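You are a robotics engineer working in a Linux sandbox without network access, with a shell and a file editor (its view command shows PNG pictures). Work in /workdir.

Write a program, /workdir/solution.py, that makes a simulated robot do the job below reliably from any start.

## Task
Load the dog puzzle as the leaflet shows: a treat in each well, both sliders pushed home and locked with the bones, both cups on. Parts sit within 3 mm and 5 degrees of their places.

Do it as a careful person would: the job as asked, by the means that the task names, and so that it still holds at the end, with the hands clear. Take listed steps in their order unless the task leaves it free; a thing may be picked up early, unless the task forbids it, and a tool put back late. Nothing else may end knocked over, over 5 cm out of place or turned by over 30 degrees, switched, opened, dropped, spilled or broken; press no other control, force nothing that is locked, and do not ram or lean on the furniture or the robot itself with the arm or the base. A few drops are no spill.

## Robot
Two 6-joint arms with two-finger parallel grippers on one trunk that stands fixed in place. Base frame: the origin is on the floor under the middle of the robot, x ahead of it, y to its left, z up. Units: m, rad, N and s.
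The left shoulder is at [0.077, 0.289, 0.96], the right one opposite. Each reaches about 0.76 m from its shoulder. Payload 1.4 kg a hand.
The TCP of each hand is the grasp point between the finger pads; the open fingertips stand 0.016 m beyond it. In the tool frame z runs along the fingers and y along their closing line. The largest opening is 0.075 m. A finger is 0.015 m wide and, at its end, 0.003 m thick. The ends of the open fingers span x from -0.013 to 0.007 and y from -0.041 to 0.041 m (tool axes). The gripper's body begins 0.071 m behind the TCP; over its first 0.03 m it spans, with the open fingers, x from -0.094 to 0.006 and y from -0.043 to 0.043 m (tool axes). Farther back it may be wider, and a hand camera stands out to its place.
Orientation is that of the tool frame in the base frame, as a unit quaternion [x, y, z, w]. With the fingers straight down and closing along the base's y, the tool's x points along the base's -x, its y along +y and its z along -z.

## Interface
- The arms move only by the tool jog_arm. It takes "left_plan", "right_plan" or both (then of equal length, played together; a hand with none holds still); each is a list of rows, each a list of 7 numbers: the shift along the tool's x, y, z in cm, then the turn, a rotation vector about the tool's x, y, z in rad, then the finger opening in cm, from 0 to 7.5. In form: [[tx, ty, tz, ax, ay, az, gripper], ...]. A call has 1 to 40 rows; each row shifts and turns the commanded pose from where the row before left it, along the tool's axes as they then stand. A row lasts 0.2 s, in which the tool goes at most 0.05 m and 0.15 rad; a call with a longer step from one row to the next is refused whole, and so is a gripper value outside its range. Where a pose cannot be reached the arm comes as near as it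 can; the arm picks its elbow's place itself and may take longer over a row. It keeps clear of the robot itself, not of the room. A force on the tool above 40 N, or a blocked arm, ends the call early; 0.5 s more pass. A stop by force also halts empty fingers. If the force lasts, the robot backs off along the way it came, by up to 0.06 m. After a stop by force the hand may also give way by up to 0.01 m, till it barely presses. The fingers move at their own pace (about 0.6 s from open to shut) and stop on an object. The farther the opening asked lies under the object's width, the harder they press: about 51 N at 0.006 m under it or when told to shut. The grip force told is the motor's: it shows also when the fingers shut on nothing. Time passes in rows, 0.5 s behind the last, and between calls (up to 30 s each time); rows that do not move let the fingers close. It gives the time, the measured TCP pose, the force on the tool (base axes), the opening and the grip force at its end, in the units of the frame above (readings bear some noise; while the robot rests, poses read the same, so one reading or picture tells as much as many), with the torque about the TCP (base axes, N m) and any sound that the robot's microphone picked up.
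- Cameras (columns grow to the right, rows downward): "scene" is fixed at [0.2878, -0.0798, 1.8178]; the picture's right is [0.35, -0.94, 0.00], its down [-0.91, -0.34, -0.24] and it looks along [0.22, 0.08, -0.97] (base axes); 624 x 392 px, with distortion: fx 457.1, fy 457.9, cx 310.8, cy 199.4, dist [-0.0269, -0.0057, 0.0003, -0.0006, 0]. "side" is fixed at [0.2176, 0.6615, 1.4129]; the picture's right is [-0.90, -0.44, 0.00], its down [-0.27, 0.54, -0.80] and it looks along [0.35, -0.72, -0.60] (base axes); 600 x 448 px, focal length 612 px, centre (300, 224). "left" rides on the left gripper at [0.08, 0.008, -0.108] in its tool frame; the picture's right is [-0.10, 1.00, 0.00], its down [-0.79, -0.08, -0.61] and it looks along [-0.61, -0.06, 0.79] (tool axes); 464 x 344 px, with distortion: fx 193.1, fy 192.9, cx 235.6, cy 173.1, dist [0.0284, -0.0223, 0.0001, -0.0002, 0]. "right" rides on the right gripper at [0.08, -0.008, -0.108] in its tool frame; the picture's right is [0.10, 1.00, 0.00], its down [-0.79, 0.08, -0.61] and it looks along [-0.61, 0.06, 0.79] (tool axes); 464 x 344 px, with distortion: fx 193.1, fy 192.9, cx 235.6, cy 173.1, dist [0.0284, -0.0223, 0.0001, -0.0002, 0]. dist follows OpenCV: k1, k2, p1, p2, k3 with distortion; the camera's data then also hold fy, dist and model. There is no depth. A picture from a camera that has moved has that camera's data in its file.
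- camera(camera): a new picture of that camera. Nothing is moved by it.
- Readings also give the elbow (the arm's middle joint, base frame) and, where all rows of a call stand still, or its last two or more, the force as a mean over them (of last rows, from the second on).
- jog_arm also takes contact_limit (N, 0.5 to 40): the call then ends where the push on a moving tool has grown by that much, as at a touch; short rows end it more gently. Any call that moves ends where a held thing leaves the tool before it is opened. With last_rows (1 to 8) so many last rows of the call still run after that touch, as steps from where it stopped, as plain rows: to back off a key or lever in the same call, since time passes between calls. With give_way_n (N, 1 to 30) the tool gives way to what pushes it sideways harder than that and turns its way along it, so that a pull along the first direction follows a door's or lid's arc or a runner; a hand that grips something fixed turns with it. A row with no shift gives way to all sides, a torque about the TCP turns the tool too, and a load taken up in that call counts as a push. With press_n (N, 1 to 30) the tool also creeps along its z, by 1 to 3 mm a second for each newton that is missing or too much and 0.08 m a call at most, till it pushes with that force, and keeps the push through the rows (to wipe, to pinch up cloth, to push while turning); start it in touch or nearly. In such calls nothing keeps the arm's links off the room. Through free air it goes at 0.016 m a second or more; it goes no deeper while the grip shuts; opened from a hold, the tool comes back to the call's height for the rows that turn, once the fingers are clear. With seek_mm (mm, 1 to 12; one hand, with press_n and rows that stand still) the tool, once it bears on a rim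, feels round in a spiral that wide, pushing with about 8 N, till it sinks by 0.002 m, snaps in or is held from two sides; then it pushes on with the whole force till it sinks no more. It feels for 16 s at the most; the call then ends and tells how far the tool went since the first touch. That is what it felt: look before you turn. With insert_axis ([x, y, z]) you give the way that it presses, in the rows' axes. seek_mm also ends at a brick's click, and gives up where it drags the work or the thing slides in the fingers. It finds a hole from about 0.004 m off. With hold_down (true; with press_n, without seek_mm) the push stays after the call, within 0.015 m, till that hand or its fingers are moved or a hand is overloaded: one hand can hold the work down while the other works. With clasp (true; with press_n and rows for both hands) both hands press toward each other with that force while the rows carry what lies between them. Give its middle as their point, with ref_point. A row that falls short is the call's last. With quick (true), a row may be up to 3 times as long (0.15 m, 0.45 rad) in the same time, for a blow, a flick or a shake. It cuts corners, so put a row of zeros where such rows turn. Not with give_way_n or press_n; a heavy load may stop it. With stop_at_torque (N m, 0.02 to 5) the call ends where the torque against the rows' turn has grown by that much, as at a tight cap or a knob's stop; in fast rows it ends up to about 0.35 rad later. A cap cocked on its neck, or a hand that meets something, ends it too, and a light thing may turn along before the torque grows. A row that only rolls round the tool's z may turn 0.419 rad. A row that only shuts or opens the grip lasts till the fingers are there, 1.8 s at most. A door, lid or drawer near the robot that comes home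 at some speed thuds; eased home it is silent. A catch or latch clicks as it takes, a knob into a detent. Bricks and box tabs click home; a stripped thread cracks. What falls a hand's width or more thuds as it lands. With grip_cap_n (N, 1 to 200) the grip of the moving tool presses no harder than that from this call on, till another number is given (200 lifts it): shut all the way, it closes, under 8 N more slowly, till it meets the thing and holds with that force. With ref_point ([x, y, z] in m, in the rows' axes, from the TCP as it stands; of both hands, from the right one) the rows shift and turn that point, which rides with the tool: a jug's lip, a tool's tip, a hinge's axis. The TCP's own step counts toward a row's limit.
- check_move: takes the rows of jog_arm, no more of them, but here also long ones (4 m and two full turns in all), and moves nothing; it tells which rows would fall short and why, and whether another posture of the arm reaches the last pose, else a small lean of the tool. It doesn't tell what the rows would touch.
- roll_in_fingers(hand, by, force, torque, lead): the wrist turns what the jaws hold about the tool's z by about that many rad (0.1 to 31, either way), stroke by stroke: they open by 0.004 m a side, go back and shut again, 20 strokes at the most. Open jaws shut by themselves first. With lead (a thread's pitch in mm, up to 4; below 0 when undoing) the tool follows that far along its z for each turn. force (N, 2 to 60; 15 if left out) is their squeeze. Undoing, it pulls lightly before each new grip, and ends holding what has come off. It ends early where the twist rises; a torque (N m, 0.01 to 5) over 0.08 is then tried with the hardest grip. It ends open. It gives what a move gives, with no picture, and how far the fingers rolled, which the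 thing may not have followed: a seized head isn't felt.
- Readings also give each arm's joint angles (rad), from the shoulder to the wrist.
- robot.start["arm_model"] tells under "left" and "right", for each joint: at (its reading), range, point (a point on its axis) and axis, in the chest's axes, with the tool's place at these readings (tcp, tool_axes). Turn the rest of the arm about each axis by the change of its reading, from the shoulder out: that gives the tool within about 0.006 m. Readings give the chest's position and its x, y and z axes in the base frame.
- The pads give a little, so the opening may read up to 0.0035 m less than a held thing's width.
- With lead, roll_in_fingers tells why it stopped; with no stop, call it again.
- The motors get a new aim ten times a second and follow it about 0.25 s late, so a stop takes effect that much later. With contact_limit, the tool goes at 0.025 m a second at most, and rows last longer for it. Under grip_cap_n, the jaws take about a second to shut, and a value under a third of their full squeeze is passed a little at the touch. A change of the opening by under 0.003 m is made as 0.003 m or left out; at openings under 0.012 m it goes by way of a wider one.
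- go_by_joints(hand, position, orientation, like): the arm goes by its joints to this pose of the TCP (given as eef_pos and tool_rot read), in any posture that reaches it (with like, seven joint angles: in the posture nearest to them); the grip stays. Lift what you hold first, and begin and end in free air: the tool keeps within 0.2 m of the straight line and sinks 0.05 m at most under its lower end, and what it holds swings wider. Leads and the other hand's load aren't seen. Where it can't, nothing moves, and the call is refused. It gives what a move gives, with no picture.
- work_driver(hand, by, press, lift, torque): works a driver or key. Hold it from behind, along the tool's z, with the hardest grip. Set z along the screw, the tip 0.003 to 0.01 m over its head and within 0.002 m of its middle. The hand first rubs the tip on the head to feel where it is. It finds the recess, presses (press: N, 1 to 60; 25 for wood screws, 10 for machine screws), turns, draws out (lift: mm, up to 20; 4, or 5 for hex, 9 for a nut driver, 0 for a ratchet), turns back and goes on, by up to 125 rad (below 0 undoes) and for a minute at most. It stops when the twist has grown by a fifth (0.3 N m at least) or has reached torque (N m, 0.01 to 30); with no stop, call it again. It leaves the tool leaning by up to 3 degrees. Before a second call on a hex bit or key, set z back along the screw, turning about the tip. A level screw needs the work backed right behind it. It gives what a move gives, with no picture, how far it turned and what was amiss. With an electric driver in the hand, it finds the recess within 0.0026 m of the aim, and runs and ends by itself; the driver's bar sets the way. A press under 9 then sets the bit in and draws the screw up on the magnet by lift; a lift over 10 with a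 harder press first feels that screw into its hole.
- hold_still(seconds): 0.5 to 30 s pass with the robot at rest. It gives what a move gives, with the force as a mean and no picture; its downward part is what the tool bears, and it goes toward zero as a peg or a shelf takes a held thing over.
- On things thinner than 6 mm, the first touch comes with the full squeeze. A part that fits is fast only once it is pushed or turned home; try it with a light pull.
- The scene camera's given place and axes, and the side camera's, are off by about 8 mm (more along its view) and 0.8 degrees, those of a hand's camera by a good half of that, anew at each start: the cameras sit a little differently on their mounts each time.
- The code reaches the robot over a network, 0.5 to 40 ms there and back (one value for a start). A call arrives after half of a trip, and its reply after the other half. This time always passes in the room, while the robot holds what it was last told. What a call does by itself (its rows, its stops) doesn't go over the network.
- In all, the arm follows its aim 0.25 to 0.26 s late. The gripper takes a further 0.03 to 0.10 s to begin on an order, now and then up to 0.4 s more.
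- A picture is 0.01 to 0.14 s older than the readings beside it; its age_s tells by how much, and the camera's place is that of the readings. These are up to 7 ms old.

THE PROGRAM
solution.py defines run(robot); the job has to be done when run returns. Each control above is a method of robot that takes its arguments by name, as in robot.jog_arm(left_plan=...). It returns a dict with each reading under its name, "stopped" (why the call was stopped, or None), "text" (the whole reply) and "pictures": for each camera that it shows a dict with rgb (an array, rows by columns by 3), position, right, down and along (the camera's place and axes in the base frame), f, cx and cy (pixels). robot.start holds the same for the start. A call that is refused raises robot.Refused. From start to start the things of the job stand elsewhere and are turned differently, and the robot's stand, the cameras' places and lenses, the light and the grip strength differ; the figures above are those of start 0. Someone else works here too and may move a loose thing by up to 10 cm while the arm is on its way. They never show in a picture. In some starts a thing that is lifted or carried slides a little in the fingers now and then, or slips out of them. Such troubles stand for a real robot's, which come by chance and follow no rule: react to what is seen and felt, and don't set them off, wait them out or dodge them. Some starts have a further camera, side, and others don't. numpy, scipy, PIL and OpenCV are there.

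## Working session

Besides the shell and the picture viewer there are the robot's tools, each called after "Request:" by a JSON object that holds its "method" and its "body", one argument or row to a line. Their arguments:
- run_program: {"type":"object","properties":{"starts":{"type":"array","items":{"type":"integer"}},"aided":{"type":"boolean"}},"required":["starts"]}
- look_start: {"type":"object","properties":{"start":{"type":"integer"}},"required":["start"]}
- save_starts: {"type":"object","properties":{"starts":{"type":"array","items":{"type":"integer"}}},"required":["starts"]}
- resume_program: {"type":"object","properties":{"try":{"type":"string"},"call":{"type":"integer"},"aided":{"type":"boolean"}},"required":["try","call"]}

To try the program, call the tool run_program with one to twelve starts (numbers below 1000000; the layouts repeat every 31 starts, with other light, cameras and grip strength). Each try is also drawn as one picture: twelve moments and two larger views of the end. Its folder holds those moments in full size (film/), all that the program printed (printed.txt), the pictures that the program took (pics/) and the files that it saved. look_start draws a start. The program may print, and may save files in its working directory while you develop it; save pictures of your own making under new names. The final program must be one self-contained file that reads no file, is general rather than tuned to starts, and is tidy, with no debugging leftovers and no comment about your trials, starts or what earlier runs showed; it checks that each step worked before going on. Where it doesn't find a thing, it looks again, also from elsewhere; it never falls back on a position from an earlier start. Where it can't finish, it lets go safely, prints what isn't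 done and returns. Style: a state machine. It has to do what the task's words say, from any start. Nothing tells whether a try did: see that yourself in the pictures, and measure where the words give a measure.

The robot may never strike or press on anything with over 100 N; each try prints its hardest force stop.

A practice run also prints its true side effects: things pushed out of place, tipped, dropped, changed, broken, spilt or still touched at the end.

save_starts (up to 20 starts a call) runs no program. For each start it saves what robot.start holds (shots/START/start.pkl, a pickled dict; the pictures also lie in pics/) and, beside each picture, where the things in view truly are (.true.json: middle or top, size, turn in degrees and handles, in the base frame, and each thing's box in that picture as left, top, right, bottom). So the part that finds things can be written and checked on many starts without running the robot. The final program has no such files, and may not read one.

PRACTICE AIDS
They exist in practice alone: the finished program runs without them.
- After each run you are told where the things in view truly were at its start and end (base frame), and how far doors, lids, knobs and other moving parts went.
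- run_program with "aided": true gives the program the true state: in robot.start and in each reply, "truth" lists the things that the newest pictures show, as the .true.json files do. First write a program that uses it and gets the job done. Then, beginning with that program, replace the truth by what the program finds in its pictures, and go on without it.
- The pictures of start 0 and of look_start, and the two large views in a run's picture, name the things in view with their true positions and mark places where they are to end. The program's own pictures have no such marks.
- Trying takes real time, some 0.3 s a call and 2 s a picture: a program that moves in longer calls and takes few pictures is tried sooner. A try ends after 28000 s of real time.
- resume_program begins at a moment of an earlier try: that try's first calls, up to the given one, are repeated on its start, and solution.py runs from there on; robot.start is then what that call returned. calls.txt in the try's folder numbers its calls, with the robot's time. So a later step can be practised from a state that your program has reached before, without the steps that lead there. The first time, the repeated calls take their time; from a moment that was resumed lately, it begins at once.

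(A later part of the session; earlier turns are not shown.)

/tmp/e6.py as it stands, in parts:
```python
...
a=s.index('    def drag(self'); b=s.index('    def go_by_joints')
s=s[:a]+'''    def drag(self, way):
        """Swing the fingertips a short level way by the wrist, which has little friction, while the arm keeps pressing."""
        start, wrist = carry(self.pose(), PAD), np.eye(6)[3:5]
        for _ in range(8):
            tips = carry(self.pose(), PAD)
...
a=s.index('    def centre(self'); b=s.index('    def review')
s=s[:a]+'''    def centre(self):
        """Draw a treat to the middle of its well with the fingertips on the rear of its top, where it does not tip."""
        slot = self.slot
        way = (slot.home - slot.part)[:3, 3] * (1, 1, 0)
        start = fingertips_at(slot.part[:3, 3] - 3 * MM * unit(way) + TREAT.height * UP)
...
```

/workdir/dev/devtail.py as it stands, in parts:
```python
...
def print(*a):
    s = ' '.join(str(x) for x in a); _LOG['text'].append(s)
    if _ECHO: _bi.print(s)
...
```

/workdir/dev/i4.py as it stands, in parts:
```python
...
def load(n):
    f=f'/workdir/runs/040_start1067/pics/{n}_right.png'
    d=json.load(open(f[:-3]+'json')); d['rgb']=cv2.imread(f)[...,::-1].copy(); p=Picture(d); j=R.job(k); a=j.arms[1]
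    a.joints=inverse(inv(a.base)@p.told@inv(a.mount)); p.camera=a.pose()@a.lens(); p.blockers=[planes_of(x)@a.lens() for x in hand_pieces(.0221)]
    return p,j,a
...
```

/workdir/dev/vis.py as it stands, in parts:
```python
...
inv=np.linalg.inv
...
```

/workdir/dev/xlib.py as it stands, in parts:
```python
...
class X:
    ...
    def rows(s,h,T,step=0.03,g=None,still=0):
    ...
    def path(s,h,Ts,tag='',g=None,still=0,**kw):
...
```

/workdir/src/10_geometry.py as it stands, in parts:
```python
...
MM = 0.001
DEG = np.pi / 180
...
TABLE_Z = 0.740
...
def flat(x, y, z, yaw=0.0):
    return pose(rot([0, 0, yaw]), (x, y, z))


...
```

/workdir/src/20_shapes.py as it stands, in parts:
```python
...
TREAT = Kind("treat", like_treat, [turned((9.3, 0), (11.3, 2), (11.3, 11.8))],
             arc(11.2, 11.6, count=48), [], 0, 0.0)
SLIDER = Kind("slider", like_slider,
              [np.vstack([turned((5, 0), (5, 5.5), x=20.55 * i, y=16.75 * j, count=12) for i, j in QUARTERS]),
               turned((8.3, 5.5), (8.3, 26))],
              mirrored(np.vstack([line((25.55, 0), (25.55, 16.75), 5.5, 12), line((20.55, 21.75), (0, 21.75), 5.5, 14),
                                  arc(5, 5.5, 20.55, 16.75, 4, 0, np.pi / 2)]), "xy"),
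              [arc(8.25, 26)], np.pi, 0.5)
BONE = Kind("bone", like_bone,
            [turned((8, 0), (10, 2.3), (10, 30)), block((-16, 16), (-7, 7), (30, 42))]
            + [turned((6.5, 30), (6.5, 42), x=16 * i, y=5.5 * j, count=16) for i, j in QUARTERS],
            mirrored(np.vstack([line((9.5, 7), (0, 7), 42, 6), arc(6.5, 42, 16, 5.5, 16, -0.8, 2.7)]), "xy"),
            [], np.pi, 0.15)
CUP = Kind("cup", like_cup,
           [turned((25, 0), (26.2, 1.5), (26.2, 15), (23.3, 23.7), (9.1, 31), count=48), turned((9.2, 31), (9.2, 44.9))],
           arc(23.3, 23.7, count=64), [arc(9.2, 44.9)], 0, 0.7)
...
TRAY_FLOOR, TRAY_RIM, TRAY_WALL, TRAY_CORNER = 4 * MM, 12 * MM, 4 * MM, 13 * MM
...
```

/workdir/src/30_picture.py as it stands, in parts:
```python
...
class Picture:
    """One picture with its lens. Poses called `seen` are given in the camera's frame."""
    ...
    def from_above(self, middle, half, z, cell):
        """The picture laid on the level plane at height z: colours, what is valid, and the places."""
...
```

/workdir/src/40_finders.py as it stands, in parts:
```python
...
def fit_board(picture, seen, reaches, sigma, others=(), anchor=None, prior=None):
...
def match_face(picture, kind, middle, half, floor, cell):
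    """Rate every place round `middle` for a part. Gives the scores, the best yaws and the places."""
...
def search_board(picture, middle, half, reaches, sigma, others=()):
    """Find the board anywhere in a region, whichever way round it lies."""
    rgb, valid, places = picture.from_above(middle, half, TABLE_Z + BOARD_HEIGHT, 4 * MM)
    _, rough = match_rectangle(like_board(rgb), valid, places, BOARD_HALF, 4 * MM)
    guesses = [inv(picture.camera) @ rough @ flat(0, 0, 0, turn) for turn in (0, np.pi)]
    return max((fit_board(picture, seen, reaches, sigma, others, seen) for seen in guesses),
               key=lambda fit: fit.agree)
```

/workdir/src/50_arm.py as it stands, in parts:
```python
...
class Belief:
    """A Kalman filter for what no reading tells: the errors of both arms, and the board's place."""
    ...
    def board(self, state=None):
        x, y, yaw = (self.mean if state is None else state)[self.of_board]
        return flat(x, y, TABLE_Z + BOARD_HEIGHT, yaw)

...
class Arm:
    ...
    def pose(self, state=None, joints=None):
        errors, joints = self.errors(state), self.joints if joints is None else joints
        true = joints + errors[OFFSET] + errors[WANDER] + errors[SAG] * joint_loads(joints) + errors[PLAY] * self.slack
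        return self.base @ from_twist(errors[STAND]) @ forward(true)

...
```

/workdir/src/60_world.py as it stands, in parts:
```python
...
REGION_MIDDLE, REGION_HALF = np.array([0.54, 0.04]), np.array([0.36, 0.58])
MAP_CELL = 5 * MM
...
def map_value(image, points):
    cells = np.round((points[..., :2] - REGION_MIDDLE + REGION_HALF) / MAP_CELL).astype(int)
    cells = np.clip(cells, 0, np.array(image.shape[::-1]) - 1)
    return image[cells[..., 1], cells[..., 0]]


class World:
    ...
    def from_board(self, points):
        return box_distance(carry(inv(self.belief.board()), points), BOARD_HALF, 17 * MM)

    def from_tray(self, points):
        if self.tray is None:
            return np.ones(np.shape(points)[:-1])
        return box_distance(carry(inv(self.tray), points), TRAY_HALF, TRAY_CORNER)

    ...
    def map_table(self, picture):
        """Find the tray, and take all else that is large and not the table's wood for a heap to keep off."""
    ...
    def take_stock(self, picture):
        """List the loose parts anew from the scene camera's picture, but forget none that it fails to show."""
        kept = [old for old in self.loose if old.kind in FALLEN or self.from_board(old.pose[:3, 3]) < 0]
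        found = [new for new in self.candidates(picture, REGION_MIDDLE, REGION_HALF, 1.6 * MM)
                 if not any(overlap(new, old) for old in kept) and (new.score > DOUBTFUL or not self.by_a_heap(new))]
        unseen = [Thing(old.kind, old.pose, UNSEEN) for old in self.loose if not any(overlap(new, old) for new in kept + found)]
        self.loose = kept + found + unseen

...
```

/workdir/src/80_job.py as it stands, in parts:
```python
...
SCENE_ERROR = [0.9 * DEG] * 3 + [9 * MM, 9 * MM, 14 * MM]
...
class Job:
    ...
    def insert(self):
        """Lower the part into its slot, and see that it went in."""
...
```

```bash
cd /workdir && cat src/70_plan.py
```

```text
# ---------------------------------------------------------------- choosing arm, grasp and way

YAWS = np.arange(36) * 10 * DEG
TILTS = np.array([-7, 0, 7, 14, 21, 28, 35, 42, 48, 54]) * DEG
LEAN = 6.5 * DEG                # how far a part is tipped on its way in
RELAY_COST = 3.0
BLOCKED_COST = 14.0
BEAM_X, BEAM_Z = 0.178, 0.885   # the robot's own stand lies behind and below these
OPEN_HAND, SHUT_HAND = hand_points(WIDE_OPEN), hand_points(0)


def closing_points(width, loose):
    """Points of the hand as it comes down on a part, and of the fingertips on their way to it."""
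    tips = [points[points[:, 2] > 5 * MM] for points in (hand_points(width), hand_points(width + loose / 2))]
    return np.vstack([hand_points(width + loose), *tips])


class Hold:
    """The ways to take a kind of part: the tool in the part's frame, for every yaw and forward tilt."""

    def __init__(self, kind, tips, width, force, release, tilts=TILTS):
        self.force = force
        self.loose = (11 if kind is TREAT else 16) * MM     # how much wider than the part the fingers come down
        self.release = release * MM     # how much the fingers open to let go
        self.spare = 4 * MM * (tips * MM > TRAY_RIM)    # low fingers that stay wider have the tray's wall too
        matrices = about(2, YAWS)[:, None] @ about(1, -tilts) @ DOWNWARD
        heights = (tips + 5.9 * np.cos(tilts) + 6.7 * np.abs(np.sin(tilts))) * MM
        self.grasps = pose(matrices, heights[:, None] * UP - matrices @ PAD)
        self.widths = np.full(len(YAWS), width * MM)
        self.costs = np.zeros((len(YAWS), 1))
        self.turns = np.where(wrap(YAWS + 0.01, kind.period or YAWS[1]) ** 2 < 0.001, 0, np.inf)
        askew = np.abs(wrap(YAWS, np.pi))
        steps = np.round(askew / YAWS[1]).astype(int)
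        if kind is BONE:
            # A finger would wedge in its waist, so it is taken end to end, or across the nearer end.
            across = askew < 45 * DEG
            self.grasps[across, :, 0, 3] -= 16.5 * MM * np.sign(np.cos(YAWS[across, None]))
            self.widths = (32 * np.sin(askew) * ~across + 11 * np.cos(askew) + 13) * MM
            self.costs = np.array([2, 2.5, 4, *[np.inf] * 3, 3, 1.5, 1.2, 0])[steps, None]
        if kind in FALLEN:
            # It is set up by its handle; lengthwise it can only be fetched.
            across = askew < 45 * DEG
            self.grasps[across, :, 0, 3] += kind.handle[0]
            self.grasps[across, :, 2, 3] += np.maximum(kind.handle[2] - heights, 0)
            self.widths = np.where(across, width * MM, np.ptp(kind.corners[:, 0])) + 4 * MM * (steps % 9 > 0)
            self.costs = np.array([0, 2, *[np.inf] * 6, 6, 4])[steps, None]
        if kind is BONE_ON_SIDE:
            # From the side of its peg it cannot be set up, so it is fetched by the peg, which is nearer.
            self.grasps[across[:, None] & (matrices[..., 0, 2] > 0.5), 0, 3] -= 24 * MM
        self.leaving = np.stack([hand_points(width + self.release) for width in self.widths])[:, None]
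        self.taking = np.stack([closing_points(width, self.loose) for width in self.widths])[:, None]


HOLDS = {TREAT: Hold(TREAT, 2.5, 23, 6, 6), SLIDER: Hold(SLIDER, 13.5, 16.8, 35, 9),
         BONE: Hold(BONE, 32.0, 45, 35, 5), CUP: Hold(CUP, 34.0, 18.4, 35, 9)}
HOLDS.update({kind: Hold(kind, 2.5, kind.width, 6 if kind.part is TREAT else 20, 12, np.arange(-42, 55, 6) * DEG)
              for kind in FALLEN})


@dataclass
class Plan:
    cost: float
    arm: Arm
    thing: Thing
    grasp: np.ndarray
    width: float
    aside: bool = False         # whether the part only goes to a free spot
    setbacks: int = 0           # how often something went wrong while it was held

    def set_back(self):
        """After a second setback the part is put down and taken anew."""
        self.setbacks += 1
        self.aside |= self.setbacks > 1


@dataclass
class Berth:
    """Somewhere to put a part down: a slot, or a free spot on the way to one."""
    frame: np.ndarray
    costs: np.ndarray           # for each turn of the part
    slot: Slot = None
    tipped: np.ndarray = None   # how a fallen part is turned up before it is let go

    def frames(self):
        """Where the part is let go, for each turn."""
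        return self.frame @ pose(about(2, YAWS)) @ (np.eye(4) if self.tipped is None else self.tipped)


def slant_of(tools):
    return np.arccos(np.clip(-tools[..., 2, 2], -1, 1))


def unlike(tools, other):
    """How differently some poses are turned from another one, from 0 to 1."""
    return np.minimum(2 * norm(tools[..., :3, :3] - other[:3, :3], axis=(-2, -1)), 1)


def intrusion(points):
    """How far forward some points would have to go to be clear of the robot's stand."""
    return (np.maximum(BEAM_X - points[..., 0], 0) * ramp(-points[..., 2], -BEAM_Z - 0.01, -BEAM_Z + 0.01)).max(-1)


def stance_costs(world, arm, tools, points, skip=None):
    """How awkward each pose of the tool is: stretched, tilted, near other things or like one that failed."""
    lifted = tools.copy()
    lifted[..., 2, 3] = np.maximum(tools[..., 2, 3], world.ceiling() + 0.04)
    joints, high = arm.joints_for(tools), arm.joints_for(lifted)
    fine = (joint_room(joints) > 0.12) & (joint_room(high) > 0.06)
    joints, tools, points = joints[fine], tools[fine], np.broadcast_to(points, fine.shape + points.shape[-2:])[fine]
    stretch = ramp(-joints[:, 2], -1.15, -0.5) ** 2 + ramp(-high[fine][:, 2], -STRAIGHT, -STRAIGHT + 0.3)
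    placed = points @ tools[:, :3, :3].transpose(0, 2, 1) + tools[:, None, :3, 3]
    low, gap = placed[..., 2] < world.ceiling() - 4 * MM, np.ones(placed.shape[:-1])
    gap[low] = world.clearance(placed[low], skip)
    gap = gap.min(-1)
    heap = map_value(world.clutter, placed)
    inside = ((TABLE_Z + heap + 0.02 - placed[..., 2]) * (heap > 0)).max(-1)
    grazing = (TABLE_Z + 14 * MM - placed[..., 2]) * (points[..., 2] < -0.05)
    snagged = sum((4 - 2.5 * unlike(tools, snag)) * (norm((tools - snag)[:, :2, 3], axis=1) < 0.025) for snag in world.snags)
    costs = np.full(fine.shape, np.inf)
    costs[fine] = ((slant_of(tools) / (28 * DEG)) ** 2 + 3 * stretch + snagged
                   + 0.25 * joints[:, 5] ** 2 + 8 * ramp(arm.mirror * joints[:, 0], 0.9, 1.4)
                   + 2 * ramp(-gap, -10 * MM, -2 * MM) ** 2 + 3000 * intrusion(placed)
                   + 3000 * np.maximum(2 * MM - gap, 0) + 150 * inside + 500 * grazing.max(-1))
    return costs


def berth_costs(world, arm, berth, tools, points):
    """A part is set into a slot the less surely, the more the tool is tilted."""
    return stance_costs(world, arm, tools, points) + (berth.slot is not None) * (slant_of(tools) / (27 * DEG)) ** 4


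def grasp_costs(world, arm, hold, berth):
    """What it costs to bring a part to a berth, for each grasp."""
    if berth.tipped is not None:
        costs, square = np.full(hold.grasps.shape[:2], np.inf), hold.costs[:, 0] == 0
        tools = berth.frames()[:, None, None] @ hold.grasps[square]
        costs[square] = (stance_costs(world, arm, tools, hold.leaving[square]) + berth.costs[:, None, None]).min(0)
        return costs
    costs = berth_costs(world, arm, berth, berth.frame @ hold.grasps, hold.leaving)
    return np.min([np.roll(costs, -turn, 0) + cost for turn, cost in enumerate(berth.costs)], 0)


def release_pose(slot):
    """Where the part is when the fingers let go of it, in the board's frame."""
    height = {TREAT: slot.rim + 1 * MM, BONE: slot.rim - 9 * MM}.get(slot.kind, slot.entry[2, 3])
    return raised(slot.entry, height - slot.entry[2, 3])


def slot_berths(world, slots):
    return [Berth(world.belief.board() @ release_pose(slot), HOLDS[slot.kind].turns, slot) for slot in slots]


def free_spots(world, kind, count=5):
    """Free places on the table or the tray, near the robot's middle."""
    xs, ys = np.meshgrid(np.arange(0.28, 0.57, 0.02), np.arange(-0.32, 0.33, 0.02))
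    places = np.c_[xs.ravel(), ys.ravel(), np.full(xs.size, TABLE_Z)]
    room = np.min([world.from_board(places) - 0.01, np.abs(world.from_tray(places) + 0.004), map_value(world.bare, places)]
                  + [norm(places - thing.pose[:3, 3], axis=1) - thing.kind.radius for thing in world.loose], 0) - kind.radius
    rating = np.minimum(room, 0.035) - 0.12 * norm(places[:, :2] - (0.36, 0), axis=1) + 20 * np.minimum(room - 0.02, 0)
    spots = []
    for _ in range(count):
        spots.append(world.standing(kind, shift(places[rating.argmax()])))
        rating[norm(places - places[rating.argmax()], axis=1) < 0.07] = -np.inf
    return spots


def righting_berths(world, kind):
    """Free spots, on which a fallen part is let go so far turned up that it settles on its foot."""
    berths = []
    for rank, angle in enumerate(kind.ways_up):
        tipped = pose(about(1, -angle))
        corners = carry(tipped, kind.corners)
        height = max(-corners[:, 2].min(), 11.5 * MM - carry(tipped, kind.handle)[2])
        tipped = shift(-corners[:, 0].mean(), 0, height) @ tipped
        berths += [Berth(spot, np.full(len(YAWS), 2.0 * rank), tipped=tipped) for spot in free_spots(world, kind, 3)]
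    return berths


def spot_berths(world, arms, kind, onward, relay_cost):
    """Free spots, with what it costs to take the part from there to one of the onward berths."""
    hold, berths = HOLDS[kind], []
    rest = {arm: np.min([grasp_costs(world, arm, hold, berth) for berth in onward], 0) if onward else 0 for arm in arms}
    for spot in free_spots(world, kind):
        there = {arm: stance_costs(world, arm, spot @ hold.grasps, hold.taking) for arm in arms}
        costs = [min((np.roll(there[arm], -turn, 0) + hold.costs + rest[arm]).min() for arm in arms)
                 for turn in range(len(YAWS))]
        berths.append(Berth(spot, relay_cost + np.minimum(costs, 100)))
    return berths


def best_plan(world, arms, things, berths, inertia=1.0):
    """The best arm, part and grasp by which to get a part to one of the berths."""
    hold, plans = HOLDS[things[0].kind], []
    for arm in arms:
        rest = hold.costs + np.min([grasp_costs(world, arm, hold, berth) for berth in berths], 0)
        for thing in things:
            tools = thing.pose @ hold.grasps
            costs = (rest + stance_costs(world, arm, tools, hold.taking, thing) + 8 * max(0.7 - thing.score, 0)
                     + inertia * (0.3 * unlike(tools, arm.pose()) + 10 * min(gap_between(thing.pose, arm.pose()), 0.06)))
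            yaw, tilt = np.unravel_index(costs.argmin(), costs.shape)
            plans.append(Plan(costs.min(), arm, thing, hold.grasps[yaw, tilt], hold.widths[yaw]))
    return min(plans, key=lambda plan: plan.cost)


def make_way(world, arms, plan, berths):
    """Where a neighbour blocks the planned grasp, a plan to set that neighbour aside."""
    best = plan
    for other in [thing for thing in world.loose if 0 < gap_between(thing.pose, plan.thing.pose) < 0.18]:
        world.loose.remove(other)
        cost_without = best_plan(world, arms, [plan.thing], berths).cost
        world.loose.append(other)
        if cost_without < plan.cost - 4:
            aside = best_plan(world, arms, [other], spot_berths(world, arms, other.kind, [], 0))
            aside.cost, aside.aside = aside.cost + cost_without, True
            best = min(best, aside, key=lambda plan: plan.cost)
    return best


def way_in(slot, target, direction, lean):
    """Poses of a part that dips its leading edge into its place, slides up to the wall and is laid level."""
    edge = target[:3, 3] + (slot.kind.pieces[0] @ target[:3, :3].T @ direction).max() * direction
    floor, play = target[2, 3], np.sign(lean) * MM
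    steps = [(lean, -3 * play, slot.rim + 5 * MM), (lean, -3 * play, slot.rim - 3 * MM),
             (lean, 3.2 * play, slot.rim - 3.5 * MM), (0, 3.2 * play, slot.rim - 5.5 * MM), (0, play, floor - 2.5 * MM)]
    return [pose(rot(angle * np.cross(UP, direction)), edge + ahead * direction + (height - floor) * UP) @ shift(-edge) @ target
            for angle, ahead, height in steps]


def fingertips_at(place):
    """Poses of the shut hand, tilted to all sides, whose lowest edge lies at a place."""
    rolls = about(2, np.array([0, 90, -90]) * DEG)
    matrices = about(2, YAWS)[:, None, None] @ about(1, -TILTS)[:, None] @ rolls @ DOWNWARD
    points = SHUT_HAND @ np.swapaxes(matrices, -1, -2)
    lowest = points[..., 2:] < points[..., 2:].min(-2, keepdims=True) + 0.2 * MM
    return pose(matrices, place - (points * lowest).sum(-2) / lowest.sum(-2))


def viewpoint(world, arms, near_arm, place, distance, slant, earlier):
    """An arm and a pose from which its camera looks down on a place at some slant, away from earlier viewpoints."""
    matrices = (about(2, YAWS)[:, None] @ about(1, -TILTS) @ DOWNWARD)[:, :, None]
    sights = np.array([[0.04, 0, distance], [0.015, 0, distance]])
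    tools = pose(matrices.repeat(2, 2), place - (matrices @ sights[..., None])[..., 0])
    tools[..., 2, 3] += np.maximum(world.ceiling() + 0.004 - (tools[..., 2, :3] @ OPEN_HAND.T).min(-1) - tools[..., 2, 3], 0)
    costs = []
    for arm in arms:
        cameras = tools @ arm.lens()
        rays = unit(cameras[..., :3, 3] - place)
        off_axis = np.arccos(np.clip(-(rays * cameras[..., :3, 2]).sum(-1), -1, 1))
        turn = norm(tools[..., :3, :3] - arm.pose()[:3, :3], axis=(-2, -1))
        costs.append(stance_costs(world, arm, tools, OPEN_HAND) + ((np.arccos(rays[..., 2]) - slant) / (18 * DEG)) ** 2
                     + (0.6 * turn if arm is near_arm else 3) + 12 * ramp(off_axis, 33 * DEG, 42 * DEG)
                     + sum(6 * ramp(-norm(rays - unit(eye - place), axis=-1), -0.35, -0.1) for eye in earlier))
    index, *which = np.unravel_index(np.argmin(costs), np.shape(costs))
    return (arms[index], tools[tuple(which)]) if np.min(costs) < 30 else None


def hoisted(arm, frame, points, height):
    """A pose with the lowest of some points of the tool at a height, tilted outward as far as the elbow needs."""
    outward = arm.bearing(frame[:3, 3])
    tilts = about(2, outward) @ about(1, -np.arange(25) * DEG) @ about(2, -outward)
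    frames = pose(tilts @ frame[:3, :3], frame[:3, 3])
    frames[:, 2, 3] = height - (frames[:, 2, :3] @ points.T).min(-1)
    return frames[np.minimum(arm.joints_for(frames)[:, 2], STRAIGHT).argmax()]


def high_road(arm, goal, points, ceiling):
    """Joints for a way to the goal on which the given points of the tool stay above the ceiling and off the stand."""
    def above(frame):
        frame = hoisted(arm, frame, points, max(ceiling, carry(frame, points)[:, 2].min()))
        return shift(intrusion(carry(frame, points)), 0, 0) @ frame

    def outward_of(frame):
        return (frame - arm.base)[:3, 3] * (1, 1, 0)

    start = arm.pose()
    ends = [above(start), above(goal)]
    if gap_between(start, goal) > 0.1:
        radius = np.clip(min(norm(outward_of(end)) for end in ends), 0.36, 0.52)
        drawn_in = [shift(-unit(outward_of(end)) * max(0, norm(outward_of(end)) - radius)) @ end for end in ends]
        ends[1:1] = [frame for frame in drawn_in if arm.reaches(frame)]
    path = arm.line(start, ends[0])
    corners = arm.joints_for(np.array(ends))
    for first, last in zip(corners, corners[1:]):
        for joints in np.linspace(first, last, int(np.abs(last - first).max() / 0.07) + 2)[1:]:
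            path.append(arm.joints_for(above(arm.pose(joints=joints))))
    return path + arm.line(ends[-1], goal)
```

```bash
cd /workdir && python3 - <<'EOF'
import glob,pickle,re,collections,sys
sys.path.insert(0,'/workdir/dev')
keys=collections.Counter(); where=collections.defaultdict(list); n=0
for f in sorted(glob.glob('/workdir/runs/*/log.pkl')):
    try: L=pickle.load(open(f,'rb'))
    except Exception as e: print('skip',f,type(e).__name__); continue
    n+=1
    for i,c in enumerate(L['calls'] if isinstance(L,dict) else L):
        o=c[2] if len(c)>2 else None
        if not isinstance(o,dict): continue
        for k in o:
            kk=re.sub(r'[-\d.]+','#',k); keys[kk]+=1
            if 'lean' in k or 'touch' in k or 'struck' in k or 'hit' in k: where[kk].append((f.split('/')[-2],i,re.findall(r'[\d.]+ N',k)))
print(n,'logs')
for k,v in keys.most_common(): print(v,k[:170])
for k,v in where.items():
    print(k,len(v)); print(sorted(v)[:50])
EOF
```

```text
124 logs
49850 stopped
49850 truth
49850 pictures
35162 clock
35162 left_eef_pos
35162 left_tool_rot
35162 left_force
35162 left_moment
35162 left_opening
35162 left_gripper_force
35162 left_joint angles
35162 left_elbow
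35162 right_eef_pos
35162 right_tool_rot
35162 right_force
35162 right_moment
35162 right_opening
35162 right_gripper_force
35162 right_joint angles
35162 right_elbow
35162 chest position
35162 chest axes
20956 left joints allow a turn about the tool's z of
14688 taken
12020 right joints allow a turn about the tool's z of
9525 left_mean force
9525 right_mean force
1139 stops so far
211 text
72 stopped in row # (right hand)
19 the left tool went since the first touch
18 right hand out of reach, approached as far as the arm can
9 stopped in row # (left hand)
2 left hand out of reach, approached as far as the arm can
2 heard
1 arm_model
1 stopped (right hand)
the left tool went since the first touch 19
[('008_start27', 54, []), ('008_start27', 56, []), ('008_start27', 58, []), ('008_start27', 112, []), ('008_start27', 242, []), ('008_start27', 244, []), ('008_start27', 246, []), ('008_start4', 42, []), ('008_start4', 44, []), ('008_start4', 46, []), ('008_start4', 85, []), ('008_start4', 87, []), ('008_start4', 89, []), ('008_start4', 136, []), ('008_start4', 138, []), ('008_start4', 140, []), ('008_start4', 177, []), ('008_start4', 179, []), ('008_start4', 181, [])]
```

```bash
cd /workdir && sed -n 95,311p src/50_arm.py
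```

```text
            news = now + slope @ (state - self.mean)
            gain = self.cov @ slope.T @ inv(spread)
            state = self.mean + gain @ news
        if news @ inv(spread) @ news > gate:
            return False
        self.mean, self.cov = state, self.cov - gain @ spread @ gain.T
        return True


class Trouble(Exception):
    """A move ended early."""


class Landed(Trouble):
    """The hand, or what it holds, came down on something above its goal."""


class Lag:
    """How far a joint rests short of its aim: a droop, and a friction against the way it came. Learnt on the way."""

    def __init__(self):
        self.terms = np.r_[np.zeros(6), 2.5, 7, 5, 5.5, 4, 4.5] / 1e3
        self.cov = np.diag(np.square(np.r_[1.5, 4, 4, 3, 2, 2, 1.2, 3, 3, 2, 2, 2] / 1e3))

    def of(self, heading):
        return self.terms[:6] + heading * self.terms[6:]

    def learn(self, joints, heading, lag):
        steps = inv(forward(joints)) @ forward(joints + 1e-5 * np.eye(6))
        to_joints = inv(np.stack([to_twist(step) for step in steps], 1) / 1e-5)
        noise = to_joints @ np.diag(np.square([0.002] * 3 + [0.6 * MM] * 3)) @ to_joints.T
        noise += np.diag(np.where(heading == 0, 1, 0.002) ** 2)
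        slope = np.c_[np.eye(6), np.diag(heading)]
        self.cov += np.diag(np.r_[np.full(6, 0.0004), np.full(6, 0.0001)] ** 2)
        news, spread = lag - self.of(heading), slope @ self.cov @ slope.T + noise
        gain = self.cov @ slope.T @ inv(spread) / max(1, news @ inv(spread) @ news / 10)
        self.terms += gain @ news
        self.cov -= gain @ slope @ self.cov


def eased(corners, pace):
    """Joints at even steps along a list of joints; the last steps grow ever shorter."""
    frames = forward(corners)
    lengths = [distance + 0.3 * angle + 1e-9 for distance, angle in map(apart, frames[:-1], frames[1:])]
    turns = np.abs(np.diff(corners, axis=0))
    straightening = turns[:, 2] * ramp(-corners[1:, 2], -STRETCHED - 0.35, -STRETCHED) * pace / 0.04
    along = np.r_[0, np.cumsum(np.max([lengths, 0.25 * turns.max(1), straightening], 0))]
    stops, step = [along[-1]], 0.8 * MM
    while stops[0] > 0:
        stops.insert(0, max(stops[0] - min(step, pace), 0))
        step *= 1.8
    return np.stack([np.interp(stops, along, column) for column in corners.T], 1)


class Arm:
    """One arm. Its methods take and give true poses of the tool, as well as the belief knows them."""

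    def __init__(self, robot, side, belief):
        self.robot, self.side, self.belief, self.index = robot, side, belief, belief.of_arm[side]
        self.mirror = -1 if side == "left" else 1
        points = robot.start["arm_model"][side]["point"]
        self.base = shift(np.add(robot.start["chest position"], (*points[0][:2], points[1][2])))
        self.reply = robot.start
        self.joints = self.joints_read()
        self.aim, self.aim_known = self.joints, False
        self.slack = np.zeros(6)                # where each joint lies in its play, from -1 to 1
        self.lag = Lag()
        self.top_pace = 0.04                    # the longest row
        self.opening = WIDE_OPEN
        self.mount = inv(self.base @ forward(self.joints)) @ Picture(robot.start["pictures"][side]).told

    def read(self, name):
        return self.reply[f"{self.side}_{name}"]

    def joints_read(self):
        turn, shoulder, _, elbow, pitch, sway, roll = self.read("joint angles")
        return np.array([self.mirror * turn, shoulder, elbow, pitch, self.mirror * (sway - np.pi / 2), self.mirror * roll])

    def errors(self, state=None):
        return (self.belief.mean if state is None else state)[self.index]

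    def pose(self, state=None, joints=None):
        errors, joints = self.errors(state), self.joints if joints is None else joints
        true = joints + errors[OFFSET] + errors[WANDER] + errors[SAG] * joint_loads(joints) + errors[PLAY] * self.slack
        return self.base @ from_twist(errors[STAND]) @ forward(true)

    def lens(self, state=None):
        """The hand's camera in the tool's frame."""
        return self.mount @ from_twist(self.errors(state)[MOUNT])

    def joints_for(self, frames):
        errors = self.errors()
        true = inverse(inv(self.base @ from_twist(errors[STAND])) @ frames)
        joints = unloaded = true - errors[OFFSET] - errors[WANDER] - errors[PLAY] * self.slack
        for _ in range(3):
            joints = unloaded - errors[SAG] * joint_loads(joints)
        return joints

    def bearing(self, place):
        x, y, _ = place - self.base[:3, 3]
        return np.arctan2(y, x)

    def reaches(self, frames, room=0.05):
        return joint_room(self.joints_for(frames)) > room

    def take(self, reply):
        self.reply, before = reply, self.joints
        self.joints = self.joints_read()
        step = self.joints - before
        self.belief.fade(self.index[WANDER], np.exp(-norm(step) / 0.3 - 0.05), ERROR_SIGMA[WANDER])
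        self.slack = np.clip(self.slack - step / ERROR_MEAN[PLAY], -1, 1)

    def jog(self, rows, **options):
        """Play rows of (turn, shift) with the present opening. Tells why they ended early, if they did."""
        plan = [[*map(float, np.r_[100 * row[3:], row[:3]]), round(100 * self.opening, 2)] for row in rows]
        self.take(self.robot.jog_arm(**{f"{self.side}_plan": plan}, **options))
        early = self.reply["stopped"] or next((key for key in self.reply if "out of reach" in key), None)
        if early:
            self.aim, self.aim_known = self.joints + self.lag.of(0), False
        return early

    def play(self, aims, pace):
        """Lead the motors through a list of aims for the joints."""
        frames = forward(eased(np.array([self.aim, *aims]), min(pace, self.top_pace)))
        rows = [to_twist(step) for step in inv(frames[:-1]) @ frames[1:]]
        self.aim = aims[-1]
        for first in range(0, len(rows), 40):
            early = self.jog(rows[first:first + 40])
            if early:
                self.top_pace = max(self.top_pace * (0.6 if "blocked" in early else 1), 0.012)
                raise Trouble(early)

    def follow(self, path, pace=0.04, free=True):
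        """Move through a list of joints, leading each joint by its lag and its play."""
        aims, last, lead, heading = [], self.joints, self.aim - self.joints, np.zeros(6)
        for joints in path:
            moves = np.abs(joints - last) > 0.0008
            heading, last = np.where(moves, np.sign(joints - last), heading), np.where(moves, joints, last)
            backlash = np.abs(self.errors()[PLAY]) * (heading + self.slack)
            lead = np.where(moves, self.lag.of(heading) + backlash, lead)
            aims.append(np.clip(last + lead, JOINT_LOW + 0.003, JOINT_HIGH - 0.003))
        self.play(aims, pace)
        if len(path) > 2:
            self.slack = np.where(heading != 0, -heading, self.slack)
        if free and self.aim_known:
            self.lag.learn(self.joints, heading, self.aim - self.joints)

    def line(self, start, end):
        distance, angle = apart(start, end)
        count = int(max(distance / 0.012, angle / 0.1)) + 1
        return [self.joints_for(between(start, end, (k + 1) / count)) for k in range(count)]

    def move(self, *goals, pace=0.015, free=True):
        """Go through poses in straight lines."""
        corners = [self.pose(), *goals]
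        self.follow([joints for ends in zip(corners, corners[1:]) for joints in self.line(*ends)], pace, free)

    def miss(self, goal):
        """What the fingertips lack to be at a goal."""
        return carry(goal, PAD) - carry(self.pose(), PAD)

    def is_at(self, goal, tolerance):
        return norm(self.miss(goal) * (1, 1, 0.6)) < tolerance and apart(goal, self.pose())[1] < 1.2 * DEG

    def lower(self, *goals):
        """Come down through free air. The arm is so soft that what it lands on shows only in how high it stays."""
        if not self.reaches(goals[-1], 0.02):
            raise Trouble("the place is out of reach")
        self.move(*goals)
        if self.miss(goals[-1])[2] < -6 * MM:
            raise Landed("something is under the hand")

    def settle(self, goal, tolerance):
        """Get to a pose close by. Friction spoils short moves, so each try comes down on it afresh."""
        aim = goal
        for _ in range(4):
            self.lower(raised(aim, 10 * MM), aim)
            if self.is_at(goal, tolerance):
                break
            aim = shift(np.clip(0.5 * self.miss(goal), -1 * MM, 1 * MM)) @ aim

    def drag(self, way):
        """Swing the fingertips a short level way by the wrist, which has little friction, while the arm keeps pressing."""
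        start, wrist = carry(self.pose(), PAD), np.eye(6)[3:5]
        for _ in range(8):
            tips = carry(self.pose(), PAD)
            lack = (start + way - tips)[:2]
            if lack @ unit(way[:2]) < 0.4 * MM:
                break
            slope = np.stack([carry(self.pose(joints=self.joints + 1e-4 * step), PAD) - tips for step in wrist], 1) / 1e-4
            self.play([self.aim + 0.8 * np.linalg.solve(slope[:2], lack) @ wrist], 0.002)

    def go_by_joints(self, joints):
        """Go through free air to a pose that is given whole, after which the aim is known again."""
        goal = self.base @ forward(joints)
        turn, shoulder, elbow, pitch, sway, roll = map(float, joints)
        self.take(self.robot.go_by_joints(
            hand=self.side, position=goal[:3, 3].tolist(), orientation=Rotation.from_matrix(goal[:3, :3]).as_quat().tolist(),
            like=[self.mirror * turn, shoulder, 0.0, elbow, pitch, np.pi / 2 + self.mirror * sway, self.mirror * roll]))
        self.aim, self.aim_known = joints, not self.reply["stopped"]

    def rest(self):
        self.take(self.robot.hold_still(seconds=1.0))

    def grip(self, opening, force=None):
        self.opening = float(np.clip(opening, 0, WIDE_OPEN))
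        for _ in range(5):
            before = self.read("opening")
            self.jog([np.zeros(6)], **({"grip_cap_n": force} if force else {}))
            if min(abs(self.read("opening") - other) for other in (before, self.opening)) < 0.6 * MM:
                break

    def look(self):
        picture = Picture(self.robot.camera(camera=self.side)["pictures"][self.side])
        picture.camera = self.pose() @ self.lens()
        picture.blockers = [planes_of(piece) @ self.lens() for piece in hand_pieces(self.read("opening"))]
        return picture
```

```bash
cd /workdir && grep -l -i blocked runs/0{28,29,35,39,40,45}_*/printed.txt; for r in 028 029 035 039 040 045; do echo $r $(ls runs/${r}_*/pics/*scene.png 2>/dev/null | wc -l); done; cat src/30_picture.py | sed -n 1,156p | grep -n "def \|^class" ; sed -n '/^def like_table/,/^$/p' src/*.py; grep -n "def like_" -A6 src/*.py | head -80; cat dev/i3.py | head -40
```

```text
runs/045_start1080/printed.txt
028 47
029 43
035 41
039 39
040 42
045 48
8:class Picture:
11:    def __init__(self, data):
24:    def project(self, points):
34:    def sample(self, pixels, image=None):
39:    def shows(self, points, others=()):
50:    def from_above(self, middle, half, z, cell):
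60:    def clarity(self, pixels, normals):
67:    def find_edges(self, pixels, normals, reach, judge):
87:class Fit:
96:    def merit(self):
100:def best_fit(fits):
108:def fit_edges(picture, seen, outline, reaches, sigma, anchor=None, prior=None):
143:def outward(picture, seen, points, tangents, away):
152:def silhouette(picture, seen, pieces, others=()):
def like_table(rgb, valid):
    """What has the hue of the brown that fills most of a picture; glare only makes it paler."""
    a, b, _ = chroma(rgb)
    brown = valid & (a > 0.1)
    tint = (a + 1j * b) / complex(np.median(a[brown]), np.median(b[brown]))
    return (tint.real > 0.25) & (np.abs(tint.imag) < 0.25 * tint.real)

src/20_shapes.py:47:def like_board(rgb):
src/20_shapes.py-48-    a, b, _ = chroma(rgb)
src/20_shapes.py-49-    return ramp(-a, 0.08, 0.18) * ramp(-b, -0.18, -0.05)
src/20_shapes.py-50-
src/20_shapes.py-51-
src/20_shapes.py:52:def like_table(rgb, valid):
src/20_shapes.py-53-    """What has the hue of the brown that fills most of a picture; glare only makes it paler."""
src/20_shapes.py-54-    a, b, _ = chroma(rgb)
src/20_shapes.py-55-    brown = valid & (a > 0.1)
src/20_shapes.py-56-    tint = (a + 1j * b) / complex(np.median(a[brown]), np.median(b[brown]))
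src/20_shapes.py-57-    return (tint.real > 0.25) & (np.abs(tint.imag) < 0.25 * tint.real)
src/20_shapes.py-58-
--
src/20_shapes.py:60:def like_metal(rgb):
src/20_shapes.py-61-    a, b, _ = chroma(rgb)
src/20_shapes.py-62-    return ramp(-np.abs(a), -0.16, -0.1) * ramp(-np.abs(b), -0.32, -0.22)
src/20_shapes.py-63-
src/20_shapes.py-64-
src/20_shapes.py:65:def like_cup(rgb):
src/20_shapes.py-66-    a, b, _ = chroma(rgb)
src/20_shapes.py-67-    return ramp(-a, -0.06, 0.04) * ramp(b, 0.18, 0.32)
src/20_shapes.py-68-
src/20_shapes.py-69-
src/20_shapes.py:70:def like_slider(rgb):
src/20_shapes.py-71-    a, b, light = chroma(rgb)
src/20_shapes.py-72-    return np.maximum(ramp(a * (light + 20), 35, 60), ramp(a, 0.45, 0.65)) * ramp(b, 0.2, 0.35)
src/20_shapes.py-73-
src/20_shapes.py-74-
src/20_shapes.py:75:def like_treat(rgb):
src/20_shapes.py-76-    a, b, light = chroma(rgb)
src/20_shapes.py-77-    shade = 1 - 0.7 * ramp(-light, -45, -15)
src/20_shapes.py-78-    return ramp(a, 0.04 * shade, 0.14 * shade) * ramp(b, -0.05, 0.08 * shade)
src/20_shapes.py-79-
src/20_shapes.py-80-
src/20_shapes.py:81:def like_bone(rgb):
src/20_shapes.py-82-    a, b, light = chroma(rgb)
src/20_shapes.py-83-    return ramp(-np.abs(a - 0.02), -0.2, -0.11) * ramp(-np.abs(b - 0.08), -0.36, -0.24) * ramp(light, 35, 70)
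src/20_shapes.py-84-
src/20_shapes.py-85-
src/20_shapes.py-86-class Kind:
src/20_shapes.py-87-    """A kind of part. Its frame stands on its foot, z up, x along its length."""
from lib import *
import json
def load(f):
    d=json.load(open(f[:-3]+'json')); d['rgb']=cv2.imread(f)[...,::-1].copy(); return Picture(d)
def measure(run,board,which,upto=400):
    fs=sorted(glob.glob(f'/workdir/runs/{run}/pics/*.png'),key=lambda f:int(os.path.basename(f).split('_')[0])); out=[]
    for f in fs:
        n=int(os.path.basename(f).split('_')[0])
        if 'scene' in f or 'side' in f or n<50 or n>upto: continue
        p=load(f); seen=inv(p.camera)@board
        fit=max(fit_board(p,seen,(18,14,10,7,5,3,2,2),LOOSE_FIT),fit_board(p,seen,(30,24,18,14,10,7,5,3,2,2),LOOSE_FIT),key=lambda f:f.agree)
        if fit.agree<130 or fit.clarity<.5: continue
        p.camera=board@inv(fit.seen); p.board=board; w=World(Belief()); w.belief.board=lambda *a:board
        sl=w.slots[which]; sl.part=sl.home
        m,part=w.find_in_slot(p,sl); e=inv(board@sl.home)@p.camera
        if m>.25 and gap_between(part,sl.home)<8*MM:
            print(n,f'board {fit.agree} m{m:.2f} off {(part-sl.home)[:2,3]*1000} = {gap_between(part,sl.home)*1000:.1f} eye {e[:3,3]*1000}'); out.append((n,p,part,sl))
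    return out
if __name__=='__main__':
    B=flat(.481,.191,.774,0); out=measure('039_start1061',B,1); ims=[]
    for n,p,part,sl in out[:5]:
        T=inv(p.camera)@B; im=draw(p,[p.project(carry(T@part,TREAT.face[:,:3])),p.project(carry(T,arc(WELL_RADIUS,CHANNEL_FLOOR,WELL_X,CHANNEL_Y,32)[:,:3]))],None,30,300); cv2.putText(im,str(n),(3,14),0,.5,(255,255,255)); ims.append((255*(im/255)**.6).astype(np.uint8))
    cv2.imwrite('/workdir/v/a.png',np.hstack(ims)[...,::-1])
```

```bash
cd /workdir && ls shots | tr '\n' ' '; ls shots/0 shots/0/pics; cat > dev/k1.py <<'EOF'
from lib import *
import json
def load(f):
    d=json.load(open(f[:-3]+'json')); d['rgb']=cv2.imread(f)[...,::-1].copy(); return Picture(d)
def truth(start):
    for s in sorted(int(x) for x in os.listdir('/workdir/shots') if x.isdigit()):
        if s%31==start%31:
            T={}
            for f in glob.glob(f'/workdir/shots/{s}/pics/*.true.json'):
                j=json.load(open(f)); j=j if isinstance(j,list) else j.get('things',j)
                for t in j: T[(t['name'],tuple(t['centre']))]=t
            return list(T.values())
def scene_world(f,board):
    p=load(f); fit=search_board(p,REGION_MIDDLE,REGION_HALF,(6,4,3,2),[0.2*DEG,0.2*DEG,5*DEG,20*MM,20*MM,10*MM])
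    fit=fit_board(p,fit.seen,(3,2,2),SCENE_ERROR,anchor=np.eye(4),prior=inv(p.told)@board); p.camera=board@inv(fit.seen)
    w=World(Belief()); w.belief.board=lambda *a:board; w.map_table(p); return p,w
if __name__=='__main__':
    B=flat(.494,.083,.774,-101*DEG)
    for n in ('052','164','168'):
        p,w=scene_world(f'/workdir/runs/045_start1080/pics/{n}_scene.png',B); w.take_stock(p)
        for t in w.loose:
            if t.kind is TREAT: print(n,t.pose[:2,3]*1000,f'score {t.score:.2f} bare {map_value(w.bare,t.pose[:3,3])*1000:.0f}')
    s,y,pl=match_face(p,TREAT,np.array([.392,-.137]),(.03,.03),TABLE_Z+TRAY_FLOOR/2,1.6*MM); print('true treat score',s.max())
    rgb,valid,places=p.from_above(REGION_MIDDLE,REGION_HALF,TABLE_Z+5*MM,MAP_CELL)
    g=lambda m:cv2.cvtColor(np.clip(m*255,0,255).astype(np.uint8),cv2.COLOR_GRAY2RGB)
    cv2.imwrite('/workdir/v/a.png',cv2.resize(np.hstack([np.clip(rgb*valid[...,None],0,255).astype(np.uint8),g(w.bare/.1),g(w.clutter/.27)]),None,fx=3,fy=3)[::-1,:,::-1])
    print(truth(1080)[0])
EOF
cd dev && python3 k1.py
```

```text
0 1 10 11 12 13 14 15 16 17 18 19 2 20 21 22 23 24 25 26 27 28 29 3 30 4 5 6 7 8 9 shots/0:
pics
start.pkl

shots/0/pics:
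000_left.json
000_left.png
000_left.true.json
000_right.json
000_right.png
000_right.true.json
000_scene.json
000_scene.png
000_scene.true.json
000_side.json
000_side.png
000_side.true.json
052 [ 479.2 -256. ] score 0.85 bare 230
052 [ 461.6 -161.6] score 0.84 bare 283
052 [ 480.8 -203.2] score 0.84 bare 254
164 [248.8 577.6] score 0.60 bare 86
168 [248.8 577.6] score 0.64 bare 90
true treat score 0.51166195
{'name': 'dog puzzle board', 'centre': [0.494, 0.083, 0.757], 'size': [0.296, 0.188, 0.034], 'yaw': -101.0, 'tilt': 0, 'foot_top_z': [0.74, 0.774], 'box': [191, 150, 345, 235]}
```

View /workdir/v/a.png

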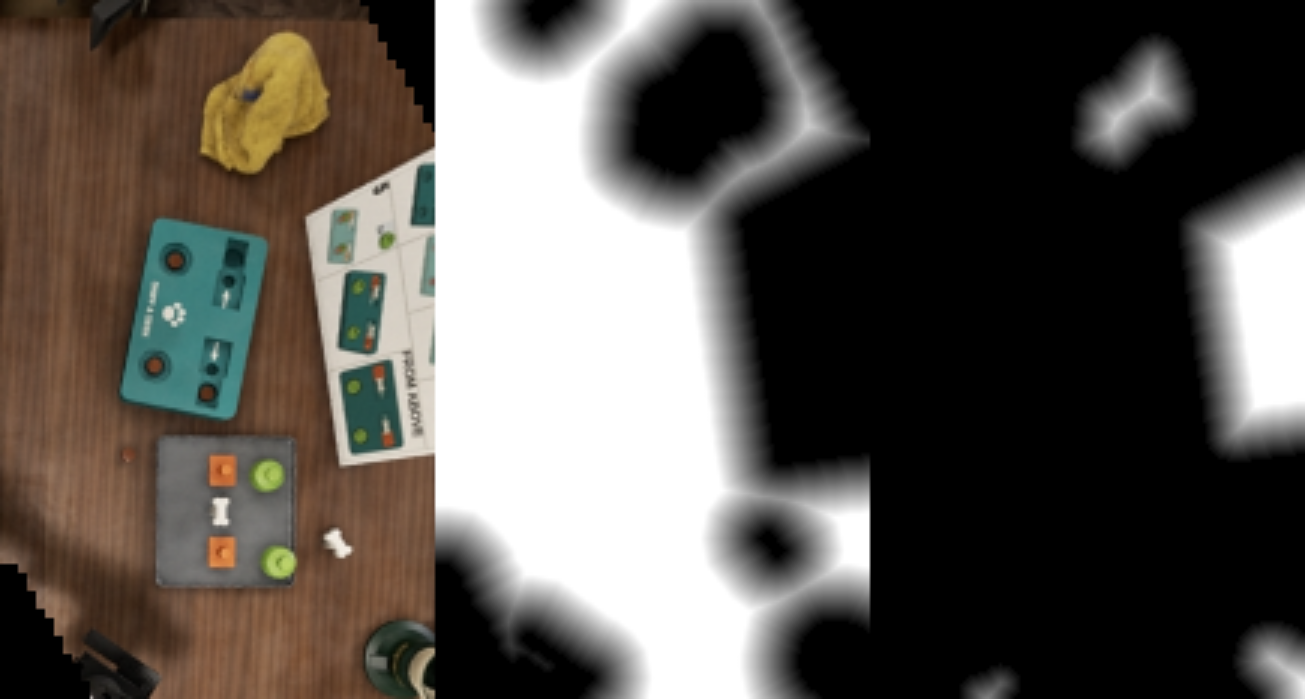

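```bash
cd /workdir/dev && cat > k2.py <<'EOF'
from k1 import *
from multiprocessing import Pool
NAME={'liver treat':TREAT,'puzzle slider':SLIDER,'locking bone':BONE,'puzzle cup':CUP}
def one(d):
    start=int(d.split('start')[1]); T=truth(start); b=next(t for t in T if 'board' in t['name']); B=flat(*b['centre'][:2],.774,b['yaw']*DEG)
    fs=sorted(glob.glob(d+'/pics/*_scene.png'),key=lambda f:int(os.path.basename(f).split('_')[0])); fs=[f for f in fs if '000_' not in f]
    p,w=scene_world(fs[1],B); w.take_stock(p); rows=[]
    real=[(NAME[t['name']],np.array(t['centre'][:2])) for t in T if t['name'] in NAME]
    for t in w.loose:
        xy=t.pose[:2,3]; hit=any(k is t.kind and norm(c-xy)<.015 for k,c in real)
        rows.append((start,'real' if hit else 'ghost',t.kind.name,*xy,t.score,float(min(w.from_tray(t.pose[:3,3]),w.from_board(t.pose[:3,3])))))
    for k,c in real:
        if not any(t.kind is k and norm(c-t.pose[:2,3])<.015 for t in w.loose):
            s=match_face(p,k,c,(.03,.03),TABLE_Z+TRAY_FLOOR/2,1.6*MM); m=np.where(norm(s[2][...,:2]-c,axis=-1)<.008,s[0],0).max()
            rows.append((start,'missed',k.name,*c,m,float(min(w.from_tray(np.r_[c,.74]),w.from_board(np.r_[c,.74])))))
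    return rows
if __name__=='__main__':
    ds=[d for r in('028','029','035','039','040','045') for d in sorted(glob.glob(f'/workdir/runs/{r}_*'))]
    with Pool(4) as P: R=[r for rows in P.map(one,ds) for r in rows]
    pickle.dump(R,open('/tmp/k2.pkl','wb'))
    for cls in('ghost','missed'):
        for r in R:
            if r[1]==cls: print(r[0],r[1],r[2],'%.3f %.3f score %.2f dist %.3f'%r[3:])
    real=[r for r in R if r[1]=='real']; print(len(real),'real; farthest',sorted(round(r[6],3) for r in real)[-5:])
    print('treats off tray',sorted(round(r[5],2) for r in real if r[2]=='treat' and r[6]>0))
EOF
nproc; time python3 k2.py
```

```text
2
1005 ghost treat 0.695 -0.173 score 0.86 dist 0.077
1005 ghost treat 0.588 0.475 score 0.65 dist 0.138
1005 ghost treat 0.497 -0.197 score 0.56 dist -0.058
1008 ghost bone 0.364 -0.525 score 0.50 dist 0.323
1011 ghost treat 0.884 -0.400 score 0.68 dist 0.309
1012 ghost treat 0.618 -0.506 score 0.60 dist 0.251
1013 ghost treat 0.462 0.058 score 0.61 dist 0.012
1016 ghost bone 0.314 -0.197 score 0.51 dist 0.076
1017 ghost treat 0.647 -0.510 score 0.59 dist 0.259
1056 ghost treat 0.858 -0.262 score 0.81 dist 0.263
1063 ghost treat 0.860 -0.502 score 0.62 dist 0.290
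1072 ghost bone 0.900 0.619 score 0.52 dist 0.367
1073 ghost treat 0.617 -0.509 score 0.59 dist 0.254
1075 ghost treat 0.202 0.459 score 0.64 dist 0.207
1078 ghost treat 0.586 0.474 score 0.65 dist 0.219
1078 ghost treat 0.708 -0.139 score 0.56 dist 0.087
1086 ghost treat 0.350 -0.506 score 0.59 dist 0.256
1001 missed treat 0.346 -0.230 score 0.60 dist 0.041
1005 missed treat 0.416 -0.210 score 0.54 dist -0.028
1005 missed slider 0.499 -0.198 score 0.34 dist -0.057
1006 missed treat 0.398 -0.185 score 0.67 dist 0.042
1010 missed treat 0.336 -0.083 score 0.58 dist 0.052
1011 missed treat 0.340 -0.178 score 0.51 dist 0.047
1018 missed treat 0.392 -0.137 score 0.53 dist 0.046
1023 missed treat 0.481 -0.156 score 0.63 dist -0.042
1028 missed treat 0.310 -0.204 score 0.57 dist 0.080
1045 missed treat 0.409 -0.118 score 0.52 dist -0.016
1073 missed treat 0.340 -0.178 score 0.49 dist 0.047
1080 missed treat 0.392 -0.137 score 0.50 dist 0.046
1100 missed treat 0.329 -0.211 score 0.58 dist 0.061
707 real; farthest [0.085, 0.09, 0.09, 0.101, 0.101]
treats off tray [0.58, 0.58, 0.59, 0.6, 0.61, 0.61, 0.62, 0.64, 0.65, 0.65, 0.65, 0.65, 0.66, 0.66, 0.66, 0.68, 0.68, 0.68, 0.68, 0.69, 0.69, 0.7, 0.7, 0.7, 0.71, 0.72, 0.72, 0.72, 0.73, 0.73, 0.73, 0.74, 0.74, 0.75, 0.75, 0.75, 0.75, 0.76, 0.76, 0.77, 0.78, 0.78, 0.79, 0.8, 0.81, 0.83, 0.84, 0.88, 0.9, 0.9]
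real	2m44.225s
user	4m23.280s
sys	0m6.019s
```

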